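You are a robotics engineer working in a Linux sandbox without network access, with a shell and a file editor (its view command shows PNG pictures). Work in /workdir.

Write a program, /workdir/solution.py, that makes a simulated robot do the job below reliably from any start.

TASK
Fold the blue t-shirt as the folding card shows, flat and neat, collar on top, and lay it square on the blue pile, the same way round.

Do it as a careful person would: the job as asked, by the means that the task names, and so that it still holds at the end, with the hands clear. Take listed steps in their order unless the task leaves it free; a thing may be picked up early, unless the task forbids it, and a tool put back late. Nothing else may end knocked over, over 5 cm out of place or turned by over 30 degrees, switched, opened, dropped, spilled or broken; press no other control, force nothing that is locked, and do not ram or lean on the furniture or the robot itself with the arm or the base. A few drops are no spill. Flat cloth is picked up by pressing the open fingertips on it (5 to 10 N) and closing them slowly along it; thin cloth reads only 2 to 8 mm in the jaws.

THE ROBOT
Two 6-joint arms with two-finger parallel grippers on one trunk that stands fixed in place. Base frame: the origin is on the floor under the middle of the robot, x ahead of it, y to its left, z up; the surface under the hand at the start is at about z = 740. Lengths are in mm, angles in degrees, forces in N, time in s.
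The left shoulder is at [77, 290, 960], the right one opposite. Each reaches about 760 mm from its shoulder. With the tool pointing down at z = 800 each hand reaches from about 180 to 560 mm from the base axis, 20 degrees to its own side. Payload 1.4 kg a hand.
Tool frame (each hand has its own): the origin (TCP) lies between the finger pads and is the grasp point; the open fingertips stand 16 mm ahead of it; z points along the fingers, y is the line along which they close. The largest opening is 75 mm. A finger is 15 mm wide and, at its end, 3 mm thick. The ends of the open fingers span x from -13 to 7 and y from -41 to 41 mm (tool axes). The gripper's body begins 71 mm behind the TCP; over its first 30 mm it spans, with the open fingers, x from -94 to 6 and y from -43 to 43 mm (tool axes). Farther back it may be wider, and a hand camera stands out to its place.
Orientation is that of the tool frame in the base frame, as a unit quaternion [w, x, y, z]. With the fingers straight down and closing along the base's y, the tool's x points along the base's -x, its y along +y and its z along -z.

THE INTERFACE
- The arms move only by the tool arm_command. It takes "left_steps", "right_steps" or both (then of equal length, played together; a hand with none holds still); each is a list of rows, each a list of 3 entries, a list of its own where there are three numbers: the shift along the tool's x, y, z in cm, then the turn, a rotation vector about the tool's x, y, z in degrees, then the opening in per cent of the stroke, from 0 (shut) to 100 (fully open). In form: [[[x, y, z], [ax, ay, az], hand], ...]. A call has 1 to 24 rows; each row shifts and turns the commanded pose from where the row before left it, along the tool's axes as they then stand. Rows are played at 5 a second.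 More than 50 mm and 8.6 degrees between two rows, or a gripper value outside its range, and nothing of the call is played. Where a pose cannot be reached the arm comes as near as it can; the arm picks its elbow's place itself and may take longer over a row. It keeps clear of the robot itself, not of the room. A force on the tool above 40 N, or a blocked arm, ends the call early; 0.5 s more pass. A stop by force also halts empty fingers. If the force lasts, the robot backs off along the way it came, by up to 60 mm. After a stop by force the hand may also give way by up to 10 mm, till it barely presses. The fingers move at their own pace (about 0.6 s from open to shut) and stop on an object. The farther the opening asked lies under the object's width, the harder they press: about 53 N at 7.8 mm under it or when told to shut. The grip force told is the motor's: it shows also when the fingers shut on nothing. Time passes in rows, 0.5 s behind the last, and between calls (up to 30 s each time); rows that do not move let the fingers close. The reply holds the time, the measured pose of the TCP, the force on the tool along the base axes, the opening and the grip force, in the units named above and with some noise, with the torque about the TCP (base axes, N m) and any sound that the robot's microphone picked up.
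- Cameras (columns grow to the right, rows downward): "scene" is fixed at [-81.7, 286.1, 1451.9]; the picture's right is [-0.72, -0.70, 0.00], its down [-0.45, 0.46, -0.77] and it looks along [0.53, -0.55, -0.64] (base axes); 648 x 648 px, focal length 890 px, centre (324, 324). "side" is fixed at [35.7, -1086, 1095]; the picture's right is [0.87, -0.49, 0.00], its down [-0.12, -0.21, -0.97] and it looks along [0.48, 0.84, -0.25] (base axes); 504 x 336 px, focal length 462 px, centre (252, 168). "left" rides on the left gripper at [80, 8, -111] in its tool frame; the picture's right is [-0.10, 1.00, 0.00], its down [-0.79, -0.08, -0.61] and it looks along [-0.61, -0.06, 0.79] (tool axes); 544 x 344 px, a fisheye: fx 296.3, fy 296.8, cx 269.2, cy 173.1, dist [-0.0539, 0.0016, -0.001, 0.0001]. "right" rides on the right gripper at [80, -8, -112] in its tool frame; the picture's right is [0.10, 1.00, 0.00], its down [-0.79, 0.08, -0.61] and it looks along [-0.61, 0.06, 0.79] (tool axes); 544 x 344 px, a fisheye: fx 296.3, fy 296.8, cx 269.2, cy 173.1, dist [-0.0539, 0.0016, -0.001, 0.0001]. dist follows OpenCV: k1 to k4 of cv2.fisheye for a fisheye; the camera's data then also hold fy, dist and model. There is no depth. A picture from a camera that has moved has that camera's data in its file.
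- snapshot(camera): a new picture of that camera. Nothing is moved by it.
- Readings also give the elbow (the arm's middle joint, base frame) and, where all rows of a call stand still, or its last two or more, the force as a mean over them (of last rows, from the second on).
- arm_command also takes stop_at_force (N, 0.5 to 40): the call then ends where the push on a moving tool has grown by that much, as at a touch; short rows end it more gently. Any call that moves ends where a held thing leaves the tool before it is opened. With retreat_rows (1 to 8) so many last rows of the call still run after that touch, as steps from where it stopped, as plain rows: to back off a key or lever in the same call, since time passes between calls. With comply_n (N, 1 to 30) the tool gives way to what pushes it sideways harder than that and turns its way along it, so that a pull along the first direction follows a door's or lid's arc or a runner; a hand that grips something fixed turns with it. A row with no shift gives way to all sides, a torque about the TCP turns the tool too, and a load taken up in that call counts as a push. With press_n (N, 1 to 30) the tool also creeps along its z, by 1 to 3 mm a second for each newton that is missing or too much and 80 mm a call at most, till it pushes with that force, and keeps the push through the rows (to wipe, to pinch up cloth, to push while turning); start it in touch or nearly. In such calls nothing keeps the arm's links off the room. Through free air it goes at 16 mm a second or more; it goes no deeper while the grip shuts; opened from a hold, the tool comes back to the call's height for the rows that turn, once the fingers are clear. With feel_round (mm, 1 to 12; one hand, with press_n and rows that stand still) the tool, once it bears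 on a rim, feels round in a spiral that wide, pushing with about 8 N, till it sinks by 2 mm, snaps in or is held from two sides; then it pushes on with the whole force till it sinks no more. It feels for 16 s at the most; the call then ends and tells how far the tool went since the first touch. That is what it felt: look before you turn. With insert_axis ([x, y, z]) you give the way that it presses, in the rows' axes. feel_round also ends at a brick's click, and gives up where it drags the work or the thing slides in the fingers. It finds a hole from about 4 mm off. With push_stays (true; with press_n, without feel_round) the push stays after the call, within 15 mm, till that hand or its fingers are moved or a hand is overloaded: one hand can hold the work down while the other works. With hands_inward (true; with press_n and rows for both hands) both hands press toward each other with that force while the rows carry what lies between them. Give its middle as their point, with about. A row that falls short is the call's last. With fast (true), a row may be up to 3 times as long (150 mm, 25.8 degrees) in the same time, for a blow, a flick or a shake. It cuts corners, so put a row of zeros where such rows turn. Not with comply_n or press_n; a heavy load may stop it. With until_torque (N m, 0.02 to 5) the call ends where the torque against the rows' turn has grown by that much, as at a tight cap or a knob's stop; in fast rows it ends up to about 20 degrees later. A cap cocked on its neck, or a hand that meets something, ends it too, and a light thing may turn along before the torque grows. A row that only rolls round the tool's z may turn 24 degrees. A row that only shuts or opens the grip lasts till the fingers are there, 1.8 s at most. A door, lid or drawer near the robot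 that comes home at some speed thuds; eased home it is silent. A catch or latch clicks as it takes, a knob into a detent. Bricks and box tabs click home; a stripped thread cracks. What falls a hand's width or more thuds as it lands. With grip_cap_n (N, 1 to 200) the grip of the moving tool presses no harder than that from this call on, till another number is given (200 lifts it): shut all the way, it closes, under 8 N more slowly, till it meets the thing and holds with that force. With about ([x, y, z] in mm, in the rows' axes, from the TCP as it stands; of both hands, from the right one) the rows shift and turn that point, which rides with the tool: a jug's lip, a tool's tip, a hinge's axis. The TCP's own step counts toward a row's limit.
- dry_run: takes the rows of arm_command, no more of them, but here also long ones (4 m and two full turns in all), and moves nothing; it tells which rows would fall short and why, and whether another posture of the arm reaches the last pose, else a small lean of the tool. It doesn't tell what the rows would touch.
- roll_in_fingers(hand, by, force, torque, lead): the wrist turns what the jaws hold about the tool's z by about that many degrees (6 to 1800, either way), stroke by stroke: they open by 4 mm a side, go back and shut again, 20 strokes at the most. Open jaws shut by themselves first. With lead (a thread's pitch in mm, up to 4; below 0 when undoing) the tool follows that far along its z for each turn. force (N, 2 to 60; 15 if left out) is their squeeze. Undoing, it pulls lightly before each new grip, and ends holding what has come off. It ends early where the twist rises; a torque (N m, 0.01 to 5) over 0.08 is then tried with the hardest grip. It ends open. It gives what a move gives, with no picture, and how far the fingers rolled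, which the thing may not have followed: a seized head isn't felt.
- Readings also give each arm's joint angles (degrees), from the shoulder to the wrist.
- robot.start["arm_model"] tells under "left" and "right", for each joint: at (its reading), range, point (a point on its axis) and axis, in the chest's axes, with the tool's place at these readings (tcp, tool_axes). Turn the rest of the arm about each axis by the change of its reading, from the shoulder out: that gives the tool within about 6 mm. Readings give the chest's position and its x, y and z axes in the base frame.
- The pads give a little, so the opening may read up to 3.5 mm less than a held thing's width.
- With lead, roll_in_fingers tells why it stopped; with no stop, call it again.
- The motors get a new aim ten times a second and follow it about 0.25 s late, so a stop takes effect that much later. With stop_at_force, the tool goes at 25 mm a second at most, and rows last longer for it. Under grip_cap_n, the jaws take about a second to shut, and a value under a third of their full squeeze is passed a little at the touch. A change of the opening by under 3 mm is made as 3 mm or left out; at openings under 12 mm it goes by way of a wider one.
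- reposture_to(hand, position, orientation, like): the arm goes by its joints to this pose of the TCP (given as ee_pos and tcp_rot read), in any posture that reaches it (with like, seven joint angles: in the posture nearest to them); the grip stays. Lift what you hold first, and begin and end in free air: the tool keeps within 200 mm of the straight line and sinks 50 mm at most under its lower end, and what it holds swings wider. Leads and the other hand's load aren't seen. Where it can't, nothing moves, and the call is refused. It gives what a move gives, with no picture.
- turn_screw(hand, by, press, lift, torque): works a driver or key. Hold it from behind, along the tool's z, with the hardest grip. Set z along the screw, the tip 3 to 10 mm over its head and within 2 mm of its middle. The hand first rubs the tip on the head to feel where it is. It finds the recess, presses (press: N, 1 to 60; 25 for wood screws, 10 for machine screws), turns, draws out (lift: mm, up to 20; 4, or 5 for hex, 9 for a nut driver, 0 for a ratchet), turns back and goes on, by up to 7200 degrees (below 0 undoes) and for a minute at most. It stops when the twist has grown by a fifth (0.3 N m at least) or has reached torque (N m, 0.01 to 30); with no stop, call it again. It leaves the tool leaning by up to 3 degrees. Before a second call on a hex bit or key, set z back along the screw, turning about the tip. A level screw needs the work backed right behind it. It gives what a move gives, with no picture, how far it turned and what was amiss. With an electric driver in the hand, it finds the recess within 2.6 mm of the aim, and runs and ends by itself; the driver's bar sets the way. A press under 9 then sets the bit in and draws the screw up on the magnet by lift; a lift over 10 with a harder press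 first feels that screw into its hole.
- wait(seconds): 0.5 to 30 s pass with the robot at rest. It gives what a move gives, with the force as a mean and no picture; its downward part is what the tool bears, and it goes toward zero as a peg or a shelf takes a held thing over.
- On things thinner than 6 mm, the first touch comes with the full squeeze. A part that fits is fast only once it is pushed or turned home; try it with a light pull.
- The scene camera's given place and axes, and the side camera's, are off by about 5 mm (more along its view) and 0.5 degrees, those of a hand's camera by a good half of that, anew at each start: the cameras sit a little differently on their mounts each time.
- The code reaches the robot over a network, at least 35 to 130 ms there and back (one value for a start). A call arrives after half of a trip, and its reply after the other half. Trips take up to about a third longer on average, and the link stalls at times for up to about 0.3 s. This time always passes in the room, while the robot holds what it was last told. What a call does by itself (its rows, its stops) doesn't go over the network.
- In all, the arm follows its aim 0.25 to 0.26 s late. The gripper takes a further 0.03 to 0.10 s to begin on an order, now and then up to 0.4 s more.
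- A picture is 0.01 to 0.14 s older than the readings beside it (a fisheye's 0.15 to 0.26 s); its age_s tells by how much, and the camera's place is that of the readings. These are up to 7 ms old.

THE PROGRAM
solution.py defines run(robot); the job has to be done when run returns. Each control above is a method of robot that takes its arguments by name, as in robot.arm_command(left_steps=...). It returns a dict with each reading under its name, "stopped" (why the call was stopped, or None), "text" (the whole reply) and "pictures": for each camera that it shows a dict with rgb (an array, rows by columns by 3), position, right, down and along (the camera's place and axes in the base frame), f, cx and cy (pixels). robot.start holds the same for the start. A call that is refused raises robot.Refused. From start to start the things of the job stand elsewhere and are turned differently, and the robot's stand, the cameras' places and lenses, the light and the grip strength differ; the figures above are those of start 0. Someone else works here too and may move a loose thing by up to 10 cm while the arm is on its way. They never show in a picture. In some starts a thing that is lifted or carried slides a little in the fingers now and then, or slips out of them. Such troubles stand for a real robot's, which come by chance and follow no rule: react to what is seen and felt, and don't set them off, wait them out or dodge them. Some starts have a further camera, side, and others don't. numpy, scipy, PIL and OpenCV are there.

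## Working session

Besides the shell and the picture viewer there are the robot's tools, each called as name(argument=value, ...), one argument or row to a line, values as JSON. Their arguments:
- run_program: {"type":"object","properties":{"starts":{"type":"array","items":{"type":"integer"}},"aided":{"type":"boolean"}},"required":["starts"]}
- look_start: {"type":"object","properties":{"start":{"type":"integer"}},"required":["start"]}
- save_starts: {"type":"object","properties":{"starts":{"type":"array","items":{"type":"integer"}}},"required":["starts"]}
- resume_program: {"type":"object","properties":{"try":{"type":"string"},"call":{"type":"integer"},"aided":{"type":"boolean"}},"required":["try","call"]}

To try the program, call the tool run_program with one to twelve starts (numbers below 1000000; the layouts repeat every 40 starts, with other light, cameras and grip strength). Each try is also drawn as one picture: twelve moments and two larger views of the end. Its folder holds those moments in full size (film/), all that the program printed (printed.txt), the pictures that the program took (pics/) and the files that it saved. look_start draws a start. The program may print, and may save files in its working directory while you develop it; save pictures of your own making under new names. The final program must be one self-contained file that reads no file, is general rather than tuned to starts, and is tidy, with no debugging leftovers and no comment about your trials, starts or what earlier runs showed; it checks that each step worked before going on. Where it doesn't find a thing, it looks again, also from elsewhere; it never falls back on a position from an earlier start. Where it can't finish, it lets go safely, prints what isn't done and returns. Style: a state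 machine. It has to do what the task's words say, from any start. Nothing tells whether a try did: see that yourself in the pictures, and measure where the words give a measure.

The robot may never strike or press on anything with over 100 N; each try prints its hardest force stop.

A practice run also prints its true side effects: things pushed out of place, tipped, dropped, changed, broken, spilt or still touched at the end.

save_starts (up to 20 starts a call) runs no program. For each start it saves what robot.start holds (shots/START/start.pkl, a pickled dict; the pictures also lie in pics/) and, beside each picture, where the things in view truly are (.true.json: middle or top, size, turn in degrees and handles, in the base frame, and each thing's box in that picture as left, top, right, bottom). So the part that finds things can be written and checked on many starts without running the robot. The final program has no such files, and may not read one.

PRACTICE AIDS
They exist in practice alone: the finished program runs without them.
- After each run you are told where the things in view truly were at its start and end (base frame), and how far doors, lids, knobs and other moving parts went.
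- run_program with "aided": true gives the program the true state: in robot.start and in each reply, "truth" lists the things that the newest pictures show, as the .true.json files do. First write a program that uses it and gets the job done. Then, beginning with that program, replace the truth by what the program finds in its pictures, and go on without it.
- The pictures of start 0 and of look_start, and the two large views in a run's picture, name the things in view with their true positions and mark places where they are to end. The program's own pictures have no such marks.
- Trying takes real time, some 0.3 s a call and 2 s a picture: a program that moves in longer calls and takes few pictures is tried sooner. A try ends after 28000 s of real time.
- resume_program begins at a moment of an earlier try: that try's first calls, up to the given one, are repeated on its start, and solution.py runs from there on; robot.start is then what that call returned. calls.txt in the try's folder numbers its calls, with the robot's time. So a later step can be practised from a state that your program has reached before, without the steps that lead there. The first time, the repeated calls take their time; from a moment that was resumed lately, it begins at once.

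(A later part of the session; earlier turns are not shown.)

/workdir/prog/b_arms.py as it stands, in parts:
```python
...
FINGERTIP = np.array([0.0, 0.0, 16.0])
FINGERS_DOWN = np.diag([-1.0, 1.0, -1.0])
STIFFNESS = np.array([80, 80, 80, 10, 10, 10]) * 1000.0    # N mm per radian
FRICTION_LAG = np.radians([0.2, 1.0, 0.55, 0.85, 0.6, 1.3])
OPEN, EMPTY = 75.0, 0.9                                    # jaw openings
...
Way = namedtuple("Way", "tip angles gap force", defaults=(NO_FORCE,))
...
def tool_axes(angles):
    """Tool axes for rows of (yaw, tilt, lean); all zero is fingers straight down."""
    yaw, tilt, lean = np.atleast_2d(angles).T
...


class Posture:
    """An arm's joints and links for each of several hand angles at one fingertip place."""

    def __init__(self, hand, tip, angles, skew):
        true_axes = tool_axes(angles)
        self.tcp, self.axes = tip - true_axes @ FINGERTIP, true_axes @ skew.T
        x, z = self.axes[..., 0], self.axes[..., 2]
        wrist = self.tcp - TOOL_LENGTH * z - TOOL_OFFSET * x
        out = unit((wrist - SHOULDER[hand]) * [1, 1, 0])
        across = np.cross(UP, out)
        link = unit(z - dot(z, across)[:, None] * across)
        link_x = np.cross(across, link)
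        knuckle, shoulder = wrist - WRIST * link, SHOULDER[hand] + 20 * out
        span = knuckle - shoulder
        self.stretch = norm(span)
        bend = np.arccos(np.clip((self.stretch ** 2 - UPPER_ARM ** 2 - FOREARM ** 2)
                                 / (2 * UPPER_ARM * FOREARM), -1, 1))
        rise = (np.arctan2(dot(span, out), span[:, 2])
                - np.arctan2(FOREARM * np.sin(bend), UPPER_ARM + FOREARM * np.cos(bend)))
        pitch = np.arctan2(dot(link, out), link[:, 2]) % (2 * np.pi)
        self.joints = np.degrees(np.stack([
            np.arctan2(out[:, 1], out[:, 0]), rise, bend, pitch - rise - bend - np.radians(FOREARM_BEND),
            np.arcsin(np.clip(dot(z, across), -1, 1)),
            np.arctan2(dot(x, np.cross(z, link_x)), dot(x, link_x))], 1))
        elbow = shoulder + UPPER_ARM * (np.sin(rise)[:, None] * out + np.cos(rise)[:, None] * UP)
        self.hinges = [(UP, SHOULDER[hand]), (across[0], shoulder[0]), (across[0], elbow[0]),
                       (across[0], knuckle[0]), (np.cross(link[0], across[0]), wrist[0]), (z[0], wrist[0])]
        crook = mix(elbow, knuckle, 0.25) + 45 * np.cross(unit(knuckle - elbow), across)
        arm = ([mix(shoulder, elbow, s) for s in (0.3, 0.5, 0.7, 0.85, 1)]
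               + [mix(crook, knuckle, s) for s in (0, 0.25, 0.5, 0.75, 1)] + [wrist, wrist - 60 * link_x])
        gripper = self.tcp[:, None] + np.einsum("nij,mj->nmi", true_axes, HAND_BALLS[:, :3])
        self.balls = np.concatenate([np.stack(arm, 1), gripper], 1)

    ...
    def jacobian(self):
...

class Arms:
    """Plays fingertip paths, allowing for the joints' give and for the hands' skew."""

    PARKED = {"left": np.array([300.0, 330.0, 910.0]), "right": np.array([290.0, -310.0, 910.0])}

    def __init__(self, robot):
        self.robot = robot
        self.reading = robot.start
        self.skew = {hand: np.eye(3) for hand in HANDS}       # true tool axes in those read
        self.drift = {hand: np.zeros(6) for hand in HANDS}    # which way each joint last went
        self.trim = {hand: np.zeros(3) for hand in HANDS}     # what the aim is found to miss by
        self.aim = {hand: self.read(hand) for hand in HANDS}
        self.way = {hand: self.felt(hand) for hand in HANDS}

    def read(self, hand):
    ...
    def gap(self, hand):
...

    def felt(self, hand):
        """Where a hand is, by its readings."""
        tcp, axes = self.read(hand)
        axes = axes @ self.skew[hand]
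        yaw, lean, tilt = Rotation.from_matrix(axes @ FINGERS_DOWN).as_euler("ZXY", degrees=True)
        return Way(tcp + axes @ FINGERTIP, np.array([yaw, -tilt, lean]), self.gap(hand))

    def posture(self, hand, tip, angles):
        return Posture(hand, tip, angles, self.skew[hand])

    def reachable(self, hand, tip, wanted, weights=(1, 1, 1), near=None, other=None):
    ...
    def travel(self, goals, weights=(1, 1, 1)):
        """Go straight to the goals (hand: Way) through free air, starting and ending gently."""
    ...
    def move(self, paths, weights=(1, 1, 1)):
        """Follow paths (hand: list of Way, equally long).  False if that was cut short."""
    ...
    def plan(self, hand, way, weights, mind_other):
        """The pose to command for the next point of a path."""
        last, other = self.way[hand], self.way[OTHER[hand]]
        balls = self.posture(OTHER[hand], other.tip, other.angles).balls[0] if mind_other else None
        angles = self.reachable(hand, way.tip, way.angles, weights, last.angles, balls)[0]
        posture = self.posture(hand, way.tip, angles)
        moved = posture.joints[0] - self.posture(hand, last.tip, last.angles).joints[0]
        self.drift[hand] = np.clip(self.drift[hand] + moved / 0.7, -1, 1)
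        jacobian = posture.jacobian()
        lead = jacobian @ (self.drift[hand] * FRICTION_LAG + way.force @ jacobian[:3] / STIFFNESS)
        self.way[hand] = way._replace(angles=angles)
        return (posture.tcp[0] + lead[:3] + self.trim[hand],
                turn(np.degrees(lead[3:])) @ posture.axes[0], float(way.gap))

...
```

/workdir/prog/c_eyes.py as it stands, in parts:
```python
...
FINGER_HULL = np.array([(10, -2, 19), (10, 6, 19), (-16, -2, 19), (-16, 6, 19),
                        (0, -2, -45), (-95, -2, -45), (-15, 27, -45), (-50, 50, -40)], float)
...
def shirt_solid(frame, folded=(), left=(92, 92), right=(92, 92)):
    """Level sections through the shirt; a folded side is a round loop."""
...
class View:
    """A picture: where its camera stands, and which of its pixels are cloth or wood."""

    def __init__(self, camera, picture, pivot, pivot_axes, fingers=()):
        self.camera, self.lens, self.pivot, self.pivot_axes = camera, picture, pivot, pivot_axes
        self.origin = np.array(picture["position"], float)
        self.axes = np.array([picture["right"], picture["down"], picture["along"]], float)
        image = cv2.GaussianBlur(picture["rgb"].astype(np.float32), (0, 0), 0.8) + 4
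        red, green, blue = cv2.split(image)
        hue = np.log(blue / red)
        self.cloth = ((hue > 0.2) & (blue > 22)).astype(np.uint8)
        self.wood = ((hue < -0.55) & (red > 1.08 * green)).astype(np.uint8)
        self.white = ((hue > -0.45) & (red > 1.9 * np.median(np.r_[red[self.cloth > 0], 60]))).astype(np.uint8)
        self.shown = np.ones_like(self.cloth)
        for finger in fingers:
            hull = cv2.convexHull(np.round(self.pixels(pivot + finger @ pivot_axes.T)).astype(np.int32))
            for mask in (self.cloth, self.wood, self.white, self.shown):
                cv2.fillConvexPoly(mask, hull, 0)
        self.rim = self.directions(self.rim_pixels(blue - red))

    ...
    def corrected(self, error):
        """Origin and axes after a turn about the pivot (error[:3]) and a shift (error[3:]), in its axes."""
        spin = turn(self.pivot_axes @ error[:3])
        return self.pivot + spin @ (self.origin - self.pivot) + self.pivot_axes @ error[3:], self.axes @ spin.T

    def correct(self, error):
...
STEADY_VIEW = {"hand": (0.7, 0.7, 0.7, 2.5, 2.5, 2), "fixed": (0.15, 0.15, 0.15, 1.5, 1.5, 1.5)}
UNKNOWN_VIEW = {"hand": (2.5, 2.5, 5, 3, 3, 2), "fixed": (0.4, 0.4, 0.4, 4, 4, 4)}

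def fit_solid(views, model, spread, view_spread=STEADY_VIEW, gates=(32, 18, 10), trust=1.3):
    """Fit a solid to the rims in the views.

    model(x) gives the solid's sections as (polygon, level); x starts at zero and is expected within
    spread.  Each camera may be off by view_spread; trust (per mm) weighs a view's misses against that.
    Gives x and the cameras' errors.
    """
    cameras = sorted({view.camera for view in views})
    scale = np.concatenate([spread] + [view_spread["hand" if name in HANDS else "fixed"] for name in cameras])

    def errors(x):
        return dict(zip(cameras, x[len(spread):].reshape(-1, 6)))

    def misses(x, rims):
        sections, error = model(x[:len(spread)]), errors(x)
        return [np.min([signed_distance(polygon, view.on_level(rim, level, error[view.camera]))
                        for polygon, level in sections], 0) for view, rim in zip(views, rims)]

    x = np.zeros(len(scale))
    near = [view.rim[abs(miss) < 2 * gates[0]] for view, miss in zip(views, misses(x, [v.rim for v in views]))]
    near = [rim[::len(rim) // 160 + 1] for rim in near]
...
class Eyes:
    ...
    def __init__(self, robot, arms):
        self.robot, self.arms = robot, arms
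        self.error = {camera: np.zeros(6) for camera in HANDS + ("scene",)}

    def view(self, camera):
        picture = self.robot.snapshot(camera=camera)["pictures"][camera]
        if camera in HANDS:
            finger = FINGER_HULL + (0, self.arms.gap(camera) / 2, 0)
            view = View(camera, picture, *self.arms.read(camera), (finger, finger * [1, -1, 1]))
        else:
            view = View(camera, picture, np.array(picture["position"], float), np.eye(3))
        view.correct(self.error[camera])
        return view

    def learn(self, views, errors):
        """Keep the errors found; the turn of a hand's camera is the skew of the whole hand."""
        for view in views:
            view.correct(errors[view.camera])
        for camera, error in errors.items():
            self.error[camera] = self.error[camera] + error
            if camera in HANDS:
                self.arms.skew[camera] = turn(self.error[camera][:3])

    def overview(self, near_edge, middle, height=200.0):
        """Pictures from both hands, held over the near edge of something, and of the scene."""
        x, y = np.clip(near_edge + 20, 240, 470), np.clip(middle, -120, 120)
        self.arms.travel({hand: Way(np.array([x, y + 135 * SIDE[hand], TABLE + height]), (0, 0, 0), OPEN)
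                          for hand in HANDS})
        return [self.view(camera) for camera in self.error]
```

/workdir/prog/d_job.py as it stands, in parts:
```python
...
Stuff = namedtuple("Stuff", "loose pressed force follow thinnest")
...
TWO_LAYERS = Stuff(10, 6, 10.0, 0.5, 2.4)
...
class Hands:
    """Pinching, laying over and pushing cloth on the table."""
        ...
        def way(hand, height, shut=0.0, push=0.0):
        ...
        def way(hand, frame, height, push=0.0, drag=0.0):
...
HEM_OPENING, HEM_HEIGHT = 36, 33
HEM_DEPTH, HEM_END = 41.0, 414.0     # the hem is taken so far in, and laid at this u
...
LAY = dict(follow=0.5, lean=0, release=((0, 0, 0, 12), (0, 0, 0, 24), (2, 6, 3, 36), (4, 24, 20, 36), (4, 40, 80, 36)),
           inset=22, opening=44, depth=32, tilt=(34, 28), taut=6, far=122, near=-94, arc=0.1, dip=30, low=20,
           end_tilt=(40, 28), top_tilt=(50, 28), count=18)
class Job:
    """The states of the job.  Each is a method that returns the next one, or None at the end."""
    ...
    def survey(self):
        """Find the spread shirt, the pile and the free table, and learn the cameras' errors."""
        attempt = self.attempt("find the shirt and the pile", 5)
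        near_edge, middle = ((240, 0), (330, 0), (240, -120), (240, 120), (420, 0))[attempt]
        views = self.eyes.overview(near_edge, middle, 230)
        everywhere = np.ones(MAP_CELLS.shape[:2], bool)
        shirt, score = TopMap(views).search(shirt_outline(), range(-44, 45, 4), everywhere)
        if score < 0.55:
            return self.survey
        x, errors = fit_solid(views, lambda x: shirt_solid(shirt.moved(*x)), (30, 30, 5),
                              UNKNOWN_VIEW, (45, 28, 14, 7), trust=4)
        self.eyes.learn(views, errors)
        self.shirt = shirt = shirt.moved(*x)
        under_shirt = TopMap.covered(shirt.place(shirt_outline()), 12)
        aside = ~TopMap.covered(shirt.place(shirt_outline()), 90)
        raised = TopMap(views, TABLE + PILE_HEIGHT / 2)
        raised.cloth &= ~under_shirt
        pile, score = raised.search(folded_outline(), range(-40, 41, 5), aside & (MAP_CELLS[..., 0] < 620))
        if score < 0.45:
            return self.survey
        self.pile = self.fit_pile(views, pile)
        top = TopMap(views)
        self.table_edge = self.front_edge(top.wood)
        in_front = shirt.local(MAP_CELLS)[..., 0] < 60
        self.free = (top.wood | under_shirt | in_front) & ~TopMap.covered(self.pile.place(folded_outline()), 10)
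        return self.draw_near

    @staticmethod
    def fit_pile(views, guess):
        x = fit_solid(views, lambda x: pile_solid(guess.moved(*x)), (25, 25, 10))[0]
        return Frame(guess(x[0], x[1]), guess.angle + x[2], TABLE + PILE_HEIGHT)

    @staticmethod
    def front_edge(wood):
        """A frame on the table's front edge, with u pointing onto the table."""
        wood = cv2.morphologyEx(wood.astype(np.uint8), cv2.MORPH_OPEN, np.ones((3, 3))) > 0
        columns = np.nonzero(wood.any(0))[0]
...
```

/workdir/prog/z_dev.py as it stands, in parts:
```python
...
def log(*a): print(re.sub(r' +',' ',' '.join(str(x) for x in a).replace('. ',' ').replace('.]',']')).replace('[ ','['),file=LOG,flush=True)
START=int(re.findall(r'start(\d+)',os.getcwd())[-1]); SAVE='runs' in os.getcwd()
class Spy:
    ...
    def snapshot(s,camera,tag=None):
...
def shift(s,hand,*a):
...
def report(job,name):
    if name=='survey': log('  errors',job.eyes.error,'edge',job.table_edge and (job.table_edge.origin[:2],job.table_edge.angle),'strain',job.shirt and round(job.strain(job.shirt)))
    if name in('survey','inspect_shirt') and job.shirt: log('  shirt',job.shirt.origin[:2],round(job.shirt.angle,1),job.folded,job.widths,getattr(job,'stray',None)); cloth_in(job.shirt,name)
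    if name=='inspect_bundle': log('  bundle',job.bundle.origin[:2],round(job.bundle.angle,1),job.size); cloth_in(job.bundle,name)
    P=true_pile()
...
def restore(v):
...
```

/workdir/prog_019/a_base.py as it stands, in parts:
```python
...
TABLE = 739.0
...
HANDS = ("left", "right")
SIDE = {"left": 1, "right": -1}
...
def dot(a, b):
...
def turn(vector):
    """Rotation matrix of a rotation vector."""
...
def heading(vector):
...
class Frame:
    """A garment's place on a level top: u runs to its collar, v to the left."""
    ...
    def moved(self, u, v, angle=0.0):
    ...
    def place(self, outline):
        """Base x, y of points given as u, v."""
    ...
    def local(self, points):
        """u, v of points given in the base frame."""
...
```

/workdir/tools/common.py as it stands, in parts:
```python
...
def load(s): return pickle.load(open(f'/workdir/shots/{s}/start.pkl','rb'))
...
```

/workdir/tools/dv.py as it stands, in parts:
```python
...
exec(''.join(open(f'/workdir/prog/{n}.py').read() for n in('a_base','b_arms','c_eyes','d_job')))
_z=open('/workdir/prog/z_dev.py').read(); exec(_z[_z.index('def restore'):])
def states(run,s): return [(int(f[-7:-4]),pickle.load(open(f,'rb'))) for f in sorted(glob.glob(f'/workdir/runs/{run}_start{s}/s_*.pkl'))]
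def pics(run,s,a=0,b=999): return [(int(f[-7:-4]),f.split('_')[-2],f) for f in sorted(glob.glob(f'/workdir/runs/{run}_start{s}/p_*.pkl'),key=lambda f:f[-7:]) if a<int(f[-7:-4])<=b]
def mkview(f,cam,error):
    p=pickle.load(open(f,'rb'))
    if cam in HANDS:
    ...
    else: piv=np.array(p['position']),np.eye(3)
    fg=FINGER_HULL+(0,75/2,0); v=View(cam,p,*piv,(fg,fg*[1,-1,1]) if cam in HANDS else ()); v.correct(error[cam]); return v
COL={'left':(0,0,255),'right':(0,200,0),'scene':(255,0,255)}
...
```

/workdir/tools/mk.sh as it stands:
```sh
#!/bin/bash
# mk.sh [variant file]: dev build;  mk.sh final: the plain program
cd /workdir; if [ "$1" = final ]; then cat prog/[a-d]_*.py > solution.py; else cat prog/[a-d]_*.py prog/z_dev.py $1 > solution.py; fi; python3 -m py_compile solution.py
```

```bash
cd /workdir; cat > tools/t27.py <<'E'
import sys; sys.path.insert(0,'/workdir/tools'); from dv import *
np.set_printoptions(precision=1,suppress=True,linewidth=200); D=pickle.load(open('v/cal.pkl','rb'))
def jac(h,tcp,R):
    yaw,lean,tilt=Rotation.from_matrix(R@FINGERS_DOWN).as_euler('ZXY',degrees=True); p=Posture(h,tcp+R@FINGERTIP,[yaw,-tilt,lean],np.eye(3)); J=p.jacobian()
    return np.vstack([R.T@J[3:],R.T@J[:3]*np.pi/180]),p.joints[0]
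if __name__=='__main__':
 for name in('joints','joints+base shift','joints+tool shift','joints+toolrot','joints+both'):
  tot=[]
  for s in D:
    for h in HANDS:
        A=[];b=[];W=[]
        for hh,tcp,R,q,x,H,drift in D[s]:
            if hh!=h: continue
            J=jac(h,tcp,R)[0]; cols=[J]; pr=[1,1,1,3,3,4]
            if 'base' in name or 'both' in name: cols.append(np.vstack([np.zeros((3,3)),R.T])); pr+=[8]*3
            if 'tool shift' in name or 'both' in name: cols.append(np.vstack([np.zeros((3,3)),np.eye(3)])); pr+=[8]*3
            if 'toolrot' in name or 'both' in name: cols.append(np.vstack([np.eye(3),np.zeros((3,3))])); pr+=[2]*3
            A.append(np.hstack(cols)); b.append(x); W.append(np.array([3,3,3,.5,.5,.5]))
        A=np.vstack(A);b=np.concatenate(b);W=np.concatenate(W); p=np.linalg.lstsq(np.vstack([A*W[:,None],np.diag(1/np.array(pr))]),np.r_[b*W,np.zeros(len(pr))],rcond=None)[0]
        r=(b-A@p).reshape(-1,6); tot.append(r)
        if name in('joints','joints+both'): print('  ',s,h[0],p,'rms',r.std(0))
  print(name,np.sqrt((np.vstack(tot)**2).mean(0)).round(2).tolist())
  if name=='joints+both': print(np.mean(tot[0::2],0),'\n',np.mean(tot[1::2],0))
E
python3 tools/t27.py
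```

```text
   38 l [ 0.3  1.9 -2.4  2.9  1.3 -3.9] rms [0.5 0.3 0.2 2.  2.6 1.5]
   38 r [ 0.4 -0.7  0.8 -0.5 -1.2  1.1] rms [0.3 0.1 0.2 1.3 2.9 1.6]
   3 l [ 0.5  2.3 -3.5  4.   1.2 -0.9] rms [0.5 0.3 0.2 2.4 3.3 1.7]
   3 r [-1.1  0.4 -0.8  0.9  1.5 -3.7] rms [0.4 0.1 0.1 2.1 2.9 1.2]
   4 l [ 1.7 -0.4 -0.1  0.5 -2.3  0.9] rms [0.2 0.3 0.1 1.5 2.2 2.3]
   4 r [-0.7 -2.8  2.7 -1.7  2.8  6.3] rms [0.2 0.2 0.2 3.  3.6 4.7]
   29 l [ 0.8  1.8 -3.1  4.1  0.5  2.3] rms [0.5 0.2 0.2 2.2 3.9 2. ]
   29 r [ 0.6 -0.  -0.5 -0.5 -1.  -0.1] rms [0.4 0.2 0.2 1.5 2.1 1.3]
   7 l [ 0.6 -0.1 -1.2  1.2  1.3 -2.8] rms [0.4 0.3 0.2 2.6 4.  1.7]
   7 r [-0.2  0.9 -1.4  1.6  0.2 -4.6] rms [0.4 0.3 0.2 1.7 2.8 1.4]
   17 l [-0.6 -0.  -0.4 -0.   1.9  2.3] rms [0.4 0.2 0.2 1.4 2.5 1.2]
   17 r [-0.4  1.1 -1.8  1.8  0.5 -2.9] rms [0.4 0.2 0.2 1.7 2.7 1.2]
joints [0.46, 0.61, 0.17, 4.14, 3.65, 2.23]
joints+base shift [0.5, 0.6, 0.17, 2.49, 2.92, 1.61]
joints+tool shift [0.47, 0.61, 0.17, 1.54, 2.26, 1.85]
joints+toolrot [0.3, 0.18, 0.19, 4.09, 3.05, 2.12]
   38 l [-0.2  0.9  0.1  1.7  1.5 -3.5  7.1 -1.  -0.2  0.   1.5 -6.8 -0.2 -0.9 -0.9] rms [0.4 0.2 0.3 1.2 2.2 1.3]
   38 r [ 0.3  0.4  0.  -0.6 -1.2  0.8 -2.6  0.2 -0.2  4.6 -0.8 -4.8 -0.2 -0.6  0.2] rms [0.3 0.1 0.2 1.3 1.7 0.7]
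   3 l [ 0.1  1.   0.1  2.   1.3 -0.9  9.7 -4.7  1.4  2.9  3.  -9.4 -0.3 -0.8 -0.4] rms [0.3 0.2 0.2 1.4 2.  1.2]
   3 r [-0.4  0.4  0.4 -0.2  1.4 -2.5  3.3 -1.2  0.2  1.7 -4.1 -5.7 -0.1 -0.4 -0.4] rms [0.4 0.1 0.1 1.6 2.2 1. ]
   4 l [ 1.   0.5 -0.  -0.3 -2.3  0.3 -0.9  1.7  0.4  5.1  1.9 -5.2 -0.3 -0.7 -0. ] rms [0.2 0.2 0.2 0.9 1.  1.2]
   4 r [ -0.7   0.6  -0.4  -2.1   2.7   5.1 -10.6  -9.1   1.3   4.8   3.2  -5.8  -0.3  -0.1   1.1] rms [0.1 0.2 0.1 1.4 1.5 1. ]
   29 l [ -0.    0.6   0.5   2.    0.6   1.2  12.7  -1.4   1.4   6.4  -0.7 -10.   -0.2  -0.8   0.3] rms [0.3 0.1 0.2 1.4 1.8 1.3]
   29 r [ 0.2  0.4 -0.2 -0.9 -1.  -0.5 -3.1  2.9  0.2 -1.5 -2.  -3.6  0.  -0.8 -0. ] rms [0.3 0.1 0.2 1.5 1.8 1. ]
   7 l [ 0.1  0.5 -0.  -0.3  1.2 -2.4  0.1 -2.   0.4  6.3  3.5 -9.4 -0.6 -0.5 -0.8] rms [0.3 0.2 0.2 1.5 2.3 0.8]
   7 r [ 0.1  0.8  0.1  0.5  0.3 -3.5  3.4  1.5  2.   2.3 -2.7 -4.4  0.3 -0.5 -0.8] rms [0.3 0.2 0.2 1.4 2.1 1.3]
   17 l [-0.3  0.2  0.2 -0.5  2.   2.1  1.1 -4.9 -0.7  4.   1.7 -5.5 -0.2 -1.   0.5] rms [0.2 0.1 0.2 1.4 1.5 0.7]
   17 r [-0.2  0.5  0.2  0.8  0.5 -2.2  6.8  2.8  2.   2.1  0.3 -3.9  0.2 -0.8 -0.6] rms [0.3 0.1 0.2 1.5 2.  0.7]
joints+both [0.29, 0.16, 0.19, 1.37, 1.89, 1.03]
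[[-0.3  0.2 -0.   1.  -2.1 -1.3]
 [-0.1 -0.1 -0.1  0.4 -1.5 -1. ]
 [ 0.3 -0.1  0.2 -0.3  1.2  0.5]
 [-0.   0.   0.3 -0.1  1.1  0.4]
 [ 0.  -0.1  0.2  1.1 -0.4  1. ]
 [-0.1 -0.2 -0.1  0.7  1.2  0.7]
 [ 0.6 -0.2 -0.1 -3.3  2.6  0.7]
 [ 0.   0.3 -0.3  0.2  0.7  0.2]
 [-0.4  0.  -0.1  0.6 -2.7 -1.8]] 
 [[ 0.2 -0.   0.3  0.2  2.1 -1.1]
 [-0.1  0.1  0.   0.6  1.7 -0.5]
 [-0.2 -0.  -0.3 -0.  -1.6 -0. ]
 [-0.1 -0.  -0.1 -0.  -0.7  0.4]
 [ 0.2 -0.1  0.   1.8  0.4 -0.6]
 [ 0.1 -0.1 -0.2 -0.9 -1.2  0.8]
 [-0.6 -0.   0.  -3.2 -2.5  0.8]
 [ 0.1  0.3  0.1 -0.1 -1.4  0.8]
 [ 0.3 -0.1  0.1  1.6  3.1 -0.9]]
```

```bash
cd /workdir; cat > tools/t28.py <<'E'
import sys; sys.path.insert(0,'/workdir/tools'); from t27 import *
keys=[(s,h) for s in D for h in HANDS]; S=list(D); nc=12; n=nc+len(keys)*12+len(S)*3
pj=np.array([.6,.5,.5,1.3,1.6,3]); pm=np.array([.3,.3,.3,2.5,2.5,2.5]); pr=np.r_[[3]*9,[20]*3,np.tile(np.r_[pj,pm],len(keys)),np.tile([1.5,1.5,1.5],len(S))]
A=[];b=[];W=[];ix=[]
for k,(s,h) in enumerate(keys):
    m=SIDE[h]
    for i,(hh,tcp,R,q,x,H,drift) in enumerate([d for d in D[s] if d[0]==h]):
        J=jac(h,tcp,R)[0]; a=np.zeros((6,n)); a[:,:6]=J*[m,1,1,1,m,m]; a[:,6:12]=np.diag([m,1,m,1,m,1]); a[:,nc+12*k:nc+12*k+6]=J; a[:,nc+12*k+6:nc+12*k+12]=np.eye(6)
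        o=nc+len(keys)*12+3*S.index(s); a[3:,o:o+3]=R.T
        C=np.linalg.inv(H)*.5+np.diag([.15,.15,.15,.7,.7,.7])**2; L=np.linalg.cholesky(np.linalg.inv(C)).T
        A.append(a); b.append(x); W.append(L); ix.append(i)
def solve(use,fix=None):
    M=np.vstack([W[i]@A[i] for i in use]+[np.diag(1/pr)]); y=np.concatenate([W[i]@b[i] for i in use]+[np.zeros(n)])
    if fix is not None: y=y-M[:,:nc]@fix; return np.r_[fix,np.linalg.lstsq(M[:,nc:],y,rcond=None)[0]]
    return np.linalg.lstsq(M,y,rcond=None)[0]
p=solve(range(len(A))); print('common joints',p[:6].round(2).tolist(),'mount',p[6:12].round(2).tolist()); P=p[nc:nc+12*len(keys)].reshape(-1,12); print(P); print('sd',P.std(0).round(2).tolist())
r=np.array([b[i]-A[i]@p for i in range(len(A))]); print('rms',r.std(0).round(2).tolist())
for use in([0],[0,2],[0,3],[0,4],[0,3,6],[0,4,5]):
    q=solve([i for i in range(len(A)) if ix[i] in use],p[:nc]); r=np.array([b[i]-A[i]@q for i in range(len(A)) if ix[i] in(3,4,5)]); r2=np.array([b[i]-A[i]@q for i in range(len(A))]); print(use,np.sqrt((r**2).mean(0)).round(2).tolist(),np.sqrt((r2**2).mean(0)).round(2).tolist())
E
python3 tools/t28.py
```

```text
common joints [0.1, 0.4, 0.05, 0.26, 0.08, -0.06] mount [-0.14, -0.65, -0.08, 2.78, 1.32, -5.95]
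[[ 0.2  0.8 -0.6  1.7  1.4 -3.8  0.1 -0.2 -0.1 -3.7  2.2  0.1]
 [ 1.  -0.5  0.5 -0.9 -1.1  1.4 -0.2  0.  -0.   2.4  2.3  1.3]
 [ 0.2  0.9 -0.6  2.   1.1 -1.  -0.1 -0.1 -0.  -1.3  2.3 -2.9]
 [ 0.  -0.4  0.6 -0.4  1.5 -2.8 -0.2  0.3 -0.  -0.9 -1.4  1.4]
 [ 2.   0.3 -0.5 -0.4 -2.3  1.4  0.1 -0.1 -0.   1.4  3.6  0. ]
 [-0.8 -0.9  0.6 -2.3  2.9  5.9 -0.3  0.4  0.   3.5  3.9 -1.7]
 [ 0.4  0.8 -0.7  2.   0.5  2.1  0.2 -0.1  0.   1.1  0.2 -2.9]
 [ 1.3 -0.6  0.4 -1.2 -0.8  0.3  0.1 -0.2 -0.  -3.3  2.3  2.6]
 [-0.3 -0.2  0.3 -0.7  1.  -3.3 -0.5  0.2 -0.   3.4  1.5 -3. ]
 [ 0.1  0.2 -0.1  0.3  0.4 -4.4  0.1  0.2 -0.  -1.2 -0.9  1.6]
 [-1.1 -0.4  0.5 -0.9  1.8  2.  -0.2 -0.3  0.   1.  -1.9  1.4]
 [-0.2  0.2 -0.3  0.7  0.7 -2.9  0.  -0.  -0.  -2.6  1.6  1.9]]
sd [0.83, 0.58, 0.5, 1.31, 1.35, 3.0, 0.19, 0.21, 0.03, 2.41, 1.82, 1.98]
rms [0.34, 0.19, 0.18, 1.22, 2.32, 1.37]
[0] [0.61, 0.51, 0.37, 4.53, 6.2, 2.65] [0.51, 0.39, 0.3, 3.51, 4.7, 2.04]
[0, 2] [0.36, 0.17, 0.22, 1.54, 1.46, 2.0] [0.39, 0.21, 0.21, 2.03, 2.19, 1.6]
[0, 3] [0.18, 0.13, 0.19, 0.97, 1.37, 1.54] [0.36, 0.22, 0.2, 2.11, 2.19, 1.65]
[0, 4] [0.16, 0.15, 0.24, 1.43, 2.02, 1.74] [0.38, 0.23, 0.23, 2.15, 2.53, 2.08]
[0, 3, 6] [0.2, 0.16, 0.18, 0.98, 2.07, 1.59] [0.37, 0.26, 0.19, 1.3, 2.71, 1.63]
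[0, 4, 5] [0.14, 0.1, 0.19, 0.63, 1.1, 1.23] [0.42, 0.23, 0.19, 2.14, 2.38, 1.63]
```

```bash
cd /workdir; cp -r prog prog_022; python3 - <<'E'
import re
def sub(f,a,b,n=1):
    t=open(f).read(); assert t.count(a)>=1,(f,a); open(f,'w').write(t.replace(a,b) if n==0 else t.replace(a,b,n))
B='prog/b_arms.py'
sub(B,'''    """An arm's joints and links for each of several hand angles at one fingertip place."""

    def __init__(self, hand, tip, angles, skew):
        true_axes = tool_axes(angles)
        self.tcp, self.axes = tip - true_axes @ FINGERTIP, true_axes @ skew.T
''','''    """An arm's joints (as they read) and links for each of several hand angles at one fingertip place."""

    def __init__(self, hand, tip, angles, offsets):
        self.axes = tool_axes(angles)
        self.tcp = tip - self.axes @ FINGERTIP
''')
sub(B,"np.arctan2(dot(x, np.cross(z, link_x)), dot(x, link_x))], 1))","np.arctan2(dot(x, np.cross(z, link_x)), dot(x, link_x))], 1)) - offsets")
sub(B,'"nij,mj->nmi", true_axes,','"nij,mj->nmi", self.axes,')
sub(B,'''class Posture:''','''def hand_angles(axes):
    yaw, lean, tilt = Rotation.from_matrix(axes @ FINGERS_DOWN).as_euler("ZXY", degrees=True)
    return np.array([yaw, -tilt, lean])


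class Posture:''')
sub(B,"allowing for the joints' give and for the hands' skew.","allowing for the joints' give and for what their readings are off by.")
sub(B,'''        self.skew = {hand: np.eye(3) for hand in HANDS}       # true tool axes in those read
''','''        self.offsets = {hand: np.zeros(6) for hand in HANDS}  # true joint angles less those read
''')
sub(B,'''    def felt(self, hand):
        """Where a hand is, by its readings."""
        tcp, axes = self.read(hand)
        axes = axes @ self.skew[hand]
        yaw, lean, tilt = Rotation.from_matrix(axes @ FINGERS_DOWN).as_euler("ZXY", degrees=True)
        return Way(tcp + axes @ FINGERTIP, np.array([yaw, -tilt, lean]), self.gap(hand))

    def posture(self, hand, tip, angles):
        return Posture(hand, tip, angles, self.skew[hand])
''','''    def levers(self, hand):
        """How a degree at each joint turns and shifts the tool, in its own axes."""
        tcp, axes = self.read(hand)
        jacobian = self.posture(hand, tcp + axes @ FINGERTIP, hand_angles(axes)).jacobian()
        return np.vstack([axes.T @ jacobian[3:], axes.T @ np.radians(jacobian[:3])])

    def felt(self, hand):
        """Where a hand is, by its readings."""
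        (tcp, axes), error = self.read(hand), self.levers(hand) @ self.offsets[hand]
        tcp, axes = tcp + axes @ error[3:], axes @ turn(error[:3])
        return Way(tcp + axes @ FINGERTIP, hand_angles(axes), self.gap(hand))

    def posture(self, hand, tip, angles):
        return Posture(hand, tip, angles, self.offsets[hand])
''')
sub(B,'''        lead = jacobian @ (self.drift[hand] * FRICTION_LAG + way.force @ jacobian[:3] / STIFFNESS)
''','''        lead = jacobian @ (self.drift[hand] * FRICTION_LAG + way.force @ jacobian[:3] / STIFFNESS
                           - np.radians(self.offsets[hand]))
''')
C='prog/c_eyes.py'
sub(C,'''    def __init__(self, camera, picture, pivot, pivot_axes, fingers=()):
        self.camera, self.lens, self.pivot, self.pivot_axes = camera, picture, pivot, pivot_axes
''','''    def __init__(self, camera, picture, pivot, pivot_axes, levers=np.zeros((6, 0)), fingers=()):
        self.camera, self.lens, self.pivot, self.pivot_axes = camera, picture, pivot, pivot_axes
        self.levers = np.c_[levers, np.eye(6)]
''')
sub(C,'''        """Origin and axes after a turn about the pivot (error[:3]) and a shift (error[3:]), in its axes."""
''','''        """Origin and axes after an error: joint offsets, if any, then a turn about the pivot and a shift."""
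        error = self.levers[:, -len(error):] @ error
''')
sub(C,'''UNKNOWN_VIEW = {"hand": (2.5, 2.5, 5, 3, 3, 2), "fixed": (0.4, 0.4, 0.4, 4, 4, 4)}''',
'''UNKNOWN_VIEW = {"hand": (0.7, 0.5, 0.5, 1.4, 1.6, 3.2, 0.3, 0.3, 0.3, 2.5, 2.5, 2.5), "fixed": (0.4, 0.4, 0.4, 4, 4, 4)}
USUAL_HAND_ERROR = (0, 0.4, 0, 0.25, 0, 0, 0, -0.65, 0, 2.8, 0, -6)    # from the sag of arm and camera''')
sub(C,'''    scale = np.concatenate([spread] + [view_spread["hand" if name in HANDS else "fixed"] for name in cameras])

    def errors(x):
        return dict(zip(cameras, x[len(spread):].reshape(-1, 6)))
''','''    spreads = [spread] + [view_spread["hand" if name in HANDS else "fixed"] for name in cameras]
    scale = np.concatenate(spreads)

    def errors(x):
        return dict(zip(cameras, np.split(x, np.cumsum(list(map(len, spreads))))[1:]))
''')
sub(C,'''        self.error = {camera: np.zeros(6) for camera in HANDS + ("scene",)}
''','''        self.error = {**{hand: np.array(USUAL_HAND_ERROR, float) for hand in HANDS}, "scene": np.zeros(6)}
''')
sub(C,"*self.arms.read(camera), (finger,","*self.arms.read(camera), self.arms.levers(camera),\n                        (finger,")
sub(C,"Keep the errors found; the turn of a hand's camera is the skew of the whole hand.","Keep the errors found; the arms allow for their joints' offsets from now on.")
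sub(C,"self.arms.skew[camera] = turn(self.error[camera][:3])","self.arms.offsets[camera] = self.error[camera][:6]")
sub(C,'''    def overview(self''','''    def side_views(self, middle):
        """Pictures from both hands, turned to look at a place from its left and its right."""
        x, y = np.clip(middle[0] - 40, 340, 420), np.clip(middle[1], -120, 120)
        self.arms.travel({hand: Way(np.array([x, y + 260 * SIDE[hand], TABLE + 170]), (-90 * SIDE[hand], 22, 0), OPEN)
                          for hand in HANDS})
        self.arms.move({hand: [self.arms.way[hand]] * 2 for hand in HANDS})
        return [self.view(hand) for hand in HANDS]

    def overview(self''')
J='prog/d_job.py'
sub(J,'''        x, errors = fit_solid(views, lambda x: shirt_solid(shirt.moved(*x)), (30, 30, 5),
                              UNKNOWN_VIEW, (45, 28, 14, 7), trust=4)
        self.eyes.learn(views, errors)
        self.shirt = shirt = shirt.moved(*x)
''','''        shirt = self.calibrate(views, shirt, (45, 28, 14, 7))
        self.shirt = shirt = self.calibrate(views + self.eyes.side_views(shirt(220, 0)), shirt, (24, 12, 6))
''')
sub(J,'''    @staticmethod
    def fit_pile(''','''    def calibrate(self, views, shirt, gates):
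        """Learn the joints' and the cameras' errors from the spread shirt.  Gives its frame."""
        x, errors = fit_solid(views, lambda x: shirt_solid(shirt.moved(*x)), (30, 30, 5), UNKNOWN_VIEW, gates, trust=6)
        self.eyes.learn(views, errors)
        return shirt.moved(*x)

    @staticmethod
    def fit_pile(''')
Z='prog/z_dev.py'
sub(Z,"log('  errors',job.eyes.error,","log('  errors',*job.eyes.error.values(),")
D='tools/dv.py'
sub(D,"v=View(cam,p,*piv,(fg,fg*[1,-1,1]) if cam in HANDS else ());","v=View(cam,p,*piv,levers(cam,*piv) if cam in HANDS else np.zeros((6,0)),(fg,fg*[1,-1,1]) if cam in HANDS else ());")
sub(D,"def mkview(","""def levers(h,tcp,R):
    J=Posture(h,tcp+R@FINGERTIP,hand_angles(R),np.zeros(6)).jacobian(); return np.vstack([R.T@J[3:],R.T@np.radians(J[:3])])
def mkview(""")
E
cat > tools/t29.py <<'E'
# offline check of the calibration on run 023 pictures
import sys; sys.path.insert(0,'/workdir/tools'); from dv import *
np.set_printoptions(precision=1,suppress=True,linewidth=200); D=pickle.load(open('v/cal.pkl','rb'))
for s in D:
    t0=time.time(); st=states('023',s); J=restore(st[1][1]['job']); F=J['shirt'].moved(8,-6,2); t=st[1][1]['truth']['shirt']; C=np.array(t['own_corners']); hem=C[:2].mean(0); T=Frame(hem,heading(np.array(t['neck'])-hem))
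    E={**{h:np.array(USUAL_HAND_ERROR,float) for h in HANDS},'scene':np.zeros(6)}; vs=[mkview(f,c,E) for n,c,f in pics('023',s) if 'survey' in f]; cal=pickle.load(open(f'runs/023_start{s}/cal.pkl','rb'))
    for gates in((45,28,14,7),(24,12,6)):
        if len(gates)==3:
            for h,p,(tcp,R),*_ in(cal[3],cal[12]):
                fg=FINGER_HULL+(0,75/2,0); v=View(h,p,tcp,R,levers(h,tcp,R),(fg,fg*[1,-1,1])); v.correct(E[h]); vs.append(v)
        x,e=fit_solid(vs,lambda x:shirt_solid(F.moved(*x)),(30,30,5),UNKNOWN_VIEW,gates,trust=float(sys.argv[1])); F=F.moved(*x)
        for v in vs: v.correct(e[v.camera])
        for c in e: E[c]=E[c]+e[c]
    print(s,'shirt err',T.local(F.origin),round(F.angle-T.angle,1),'scene',E['scene'],'%.1fs'%(time.time()-t0))
    for h in HANDS:
        r=np.array([x-np.c_[levers(h,tcp,R),np.eye(6)]@E[h] for hh,tcp,R,q,x,H,d in D[s] if hh==h]); print('   ',h[0],E[h],'pinch poses',r[3:6].mean(0),'yaw0',r[0])
E
python3 tools/t29.py 6
```

```text
38 shirt err [-3.9  6. ] 0.4 scene [ 0.1  0.3  0.4  1.5 -7.1 -1. ] 8.0s
    l [ 0.7  1.2 -0.1  1.9  1.5 -3.6 -0.2 -0.7 -0.1  0.9  4.1 -7.5] pinch poses [ 0.1 -0.1  0.3 -5.7  6.3  3. ] yaw0 [-0.3 -0.1 -0.  -6.1 -8.7 -0.5]
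    r [ 1.9 -0.1  0.2 -0.6 -1.3  2.4  0.2 -0.5  0.   7.  -0.3 -3. ] pinch poses [ 0.  -0.   0.1  6.5 -3.8 -2. ] yaw0 [-0.  -0.1  0.5 -8.4 -4.4 -0.1]
3 shirt err [-8.  5.] 0.8 scene [-0.2  0.1  0.3 -2.6 -4.4  1.8] 5.8s
    l [ 0.7  0.6 -0.1  2.5  1.2 -1.1 -0.4 -0.7 -0.   3.3  2.3 -8.2] pinch poses [ 0.4 -0.1  0.5 -6.1 12.   3.3] yaw0 [-0.3  0.2  0.4 -8.6 -7.2  0.1]
    r [ 0.8  0.4  0.  -0.   1.6 -2.5 -0.  -0.2  0.   3.4 -3.9 -4.1] pinch poses [ 0.4  0.   0.7  6.7 -5.5 -3. ] yaw0 [  0.5   0.    1.  -11.   -2.9  -2. ]
4 shirt err [8.5 3.6] -0.0 scene [-0.2 -0.3  0.2  0.7 -9.  10.7] 7.1s
    l [ 2.2  0.9 -0.1 -0.6 -2.2  1.6 -0.  -0.8 -0.1  4.   6.7 -6.4] pinch poses [ 0.1 -0.1 -0.1 -4.1 -7.1  2.5] yaw0 [-0.4  0.5 -0.2  6.9 -8.5 -2.1]
    r [-0.6 -0.4  0.1 -1.9  2.5  6.2 -0.5 -0.3  0.   7.7  2.1 -5.4] pinch poses [ 0.1  0.1  0.   5.   7.6 -3.9] yaw0 [ 0.3  0.3  0.4  6.6 -4.7  2.3]
29 shirt err [-1.9  4. ] -0.0 scene [  0.2  -0.4   0.6 -13.   -2.3  -0.6] 5.1s
    l [  0.5   1.9  -0.8   2.1   0.5   2.3  -0.2  -0.6  -0.    3.7   4.3 -12.8] pinch poses [ 0.  -0.2 -0.1 -2.9  2.   2.4] yaw0 [-0.4 -0.2 -0.2 -3.2 -8.7 -0.3]
    r [ 1.5 -0.3  0.2 -0.8 -1.   0.7  0.3 -0.6  0.   0.4 -1.3 -2.1] pinch poses [-0.  -0.1 -0.1  3.2 -2.9 -0.7] yaw0 [ 0.1 -0.2  0.3 -5.9  0.6 -1.6]
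7 shirt err [-1.4  3.7] 0.1 scene [  0.3   0.3   0.3 -11.3 -16.3   5.1] 6.0s
    l [ 0.6 -0.1 -0.1  0.4  1.3 -2.6 -0.7 -0.4 -0.1  7.2  5.6 -6.3] pinch poses [ 0.2 -0.2  0.1 -3.3  1.8  1.5] yaw0 [ -0.4   0.2  -0.2  -1.4 -10.2  -1.9]
    r [ 0.9  1.3 -0.5 -0.   0.5 -3.6  0.2 -0.3 -0.   2.  -2.1 -7.4] pinch poses [ 0.1 -0.   0.2  4.  -1.8 -0.8] yaw0 [ 0.9  0.2  0.5 -4.7 -2.  -2.4]
17 shirt err [-3.3  1.7] -0.3 scene [ 0.3  0.4  0.2 -1.5 -2.6  2.7] 5.5s
    l [-1.2  0.4  0.  -0.4  1.9  2.3 -0.4 -0.8  0.   4.6  1.5 -4.8] pinch poses [-0.2 -0.1 -0.5  0.6  0.6  0.6] yaw0 [-0.3 -0.2 -0.7 -2.4 -1.9 -0.1]
    r [ 0.3  0.9 -0.2  0.6  0.9 -1.8  0.6 -0.4 -0.   2.3  0.5 -6.8] pinch poses [-0.2 -0.  -0.6  0.2 -6.   0.6] yaw0 [ 0.1 -0.5 -0.2 -7.1  0.5  0. ]
```

```bash
cd /workdir; cat > var/v24.py <<'E'
PLAN={0:(0,22,6),3:(0,30,2),7:(1,30,2),17:(1,22,2),23:(0,22,2),24:(1,30,6),25:(0,30,6),28:(1,22,6),29:(1,30,2),34:(0,30,2),38:(0,22,2),4:(1,22,2)}
def variant():
    global HEM_OPENING,HEM_DEPTH,HEM_HEIGHT,TWO_LAYERS
    a,inset,taut=PLAN[START]; log('VARIANT',a,inset,taut)
    if a==1: HEM_OPENING,HEM_DEPTH,HEM_HEIGHT=44,36.,30; TWO_LAYERS=Stuff(10,6,10.,1.,2.0)
    LAY.update(inset=inset,taut=taut)
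    if inset>25: LAY.update(tilt=(38,34),end_tilt=(42,34),top_tilt=(50,34))
E
cat >> prog/z_dev.py <<'E'
_hang=Job.hanging
def hanging(s):
    _hang(s)
    for h in HANDS: SPY.snapshot(h,'hang' if s.hang%2 else 'lay')
Job.hanging=hanging
_pinch=Hands.pinch
def pinch(s,grips,stuff,*a):
    _let=s.let_go
    def shots():
        if len(grips)>1:
            for h in grips: SPY.snapshot(h,'held')
    s.let_go=lambda *a:(shots(),_let(*a))
    try: r=_pinch(s,grips,stuff,*a)
    finally: del s.let_go
    if r: shots()
    return r
Hands.pinch=pinch
E
tools/mk.sh var/v24.py
```

```text
(no output)
```

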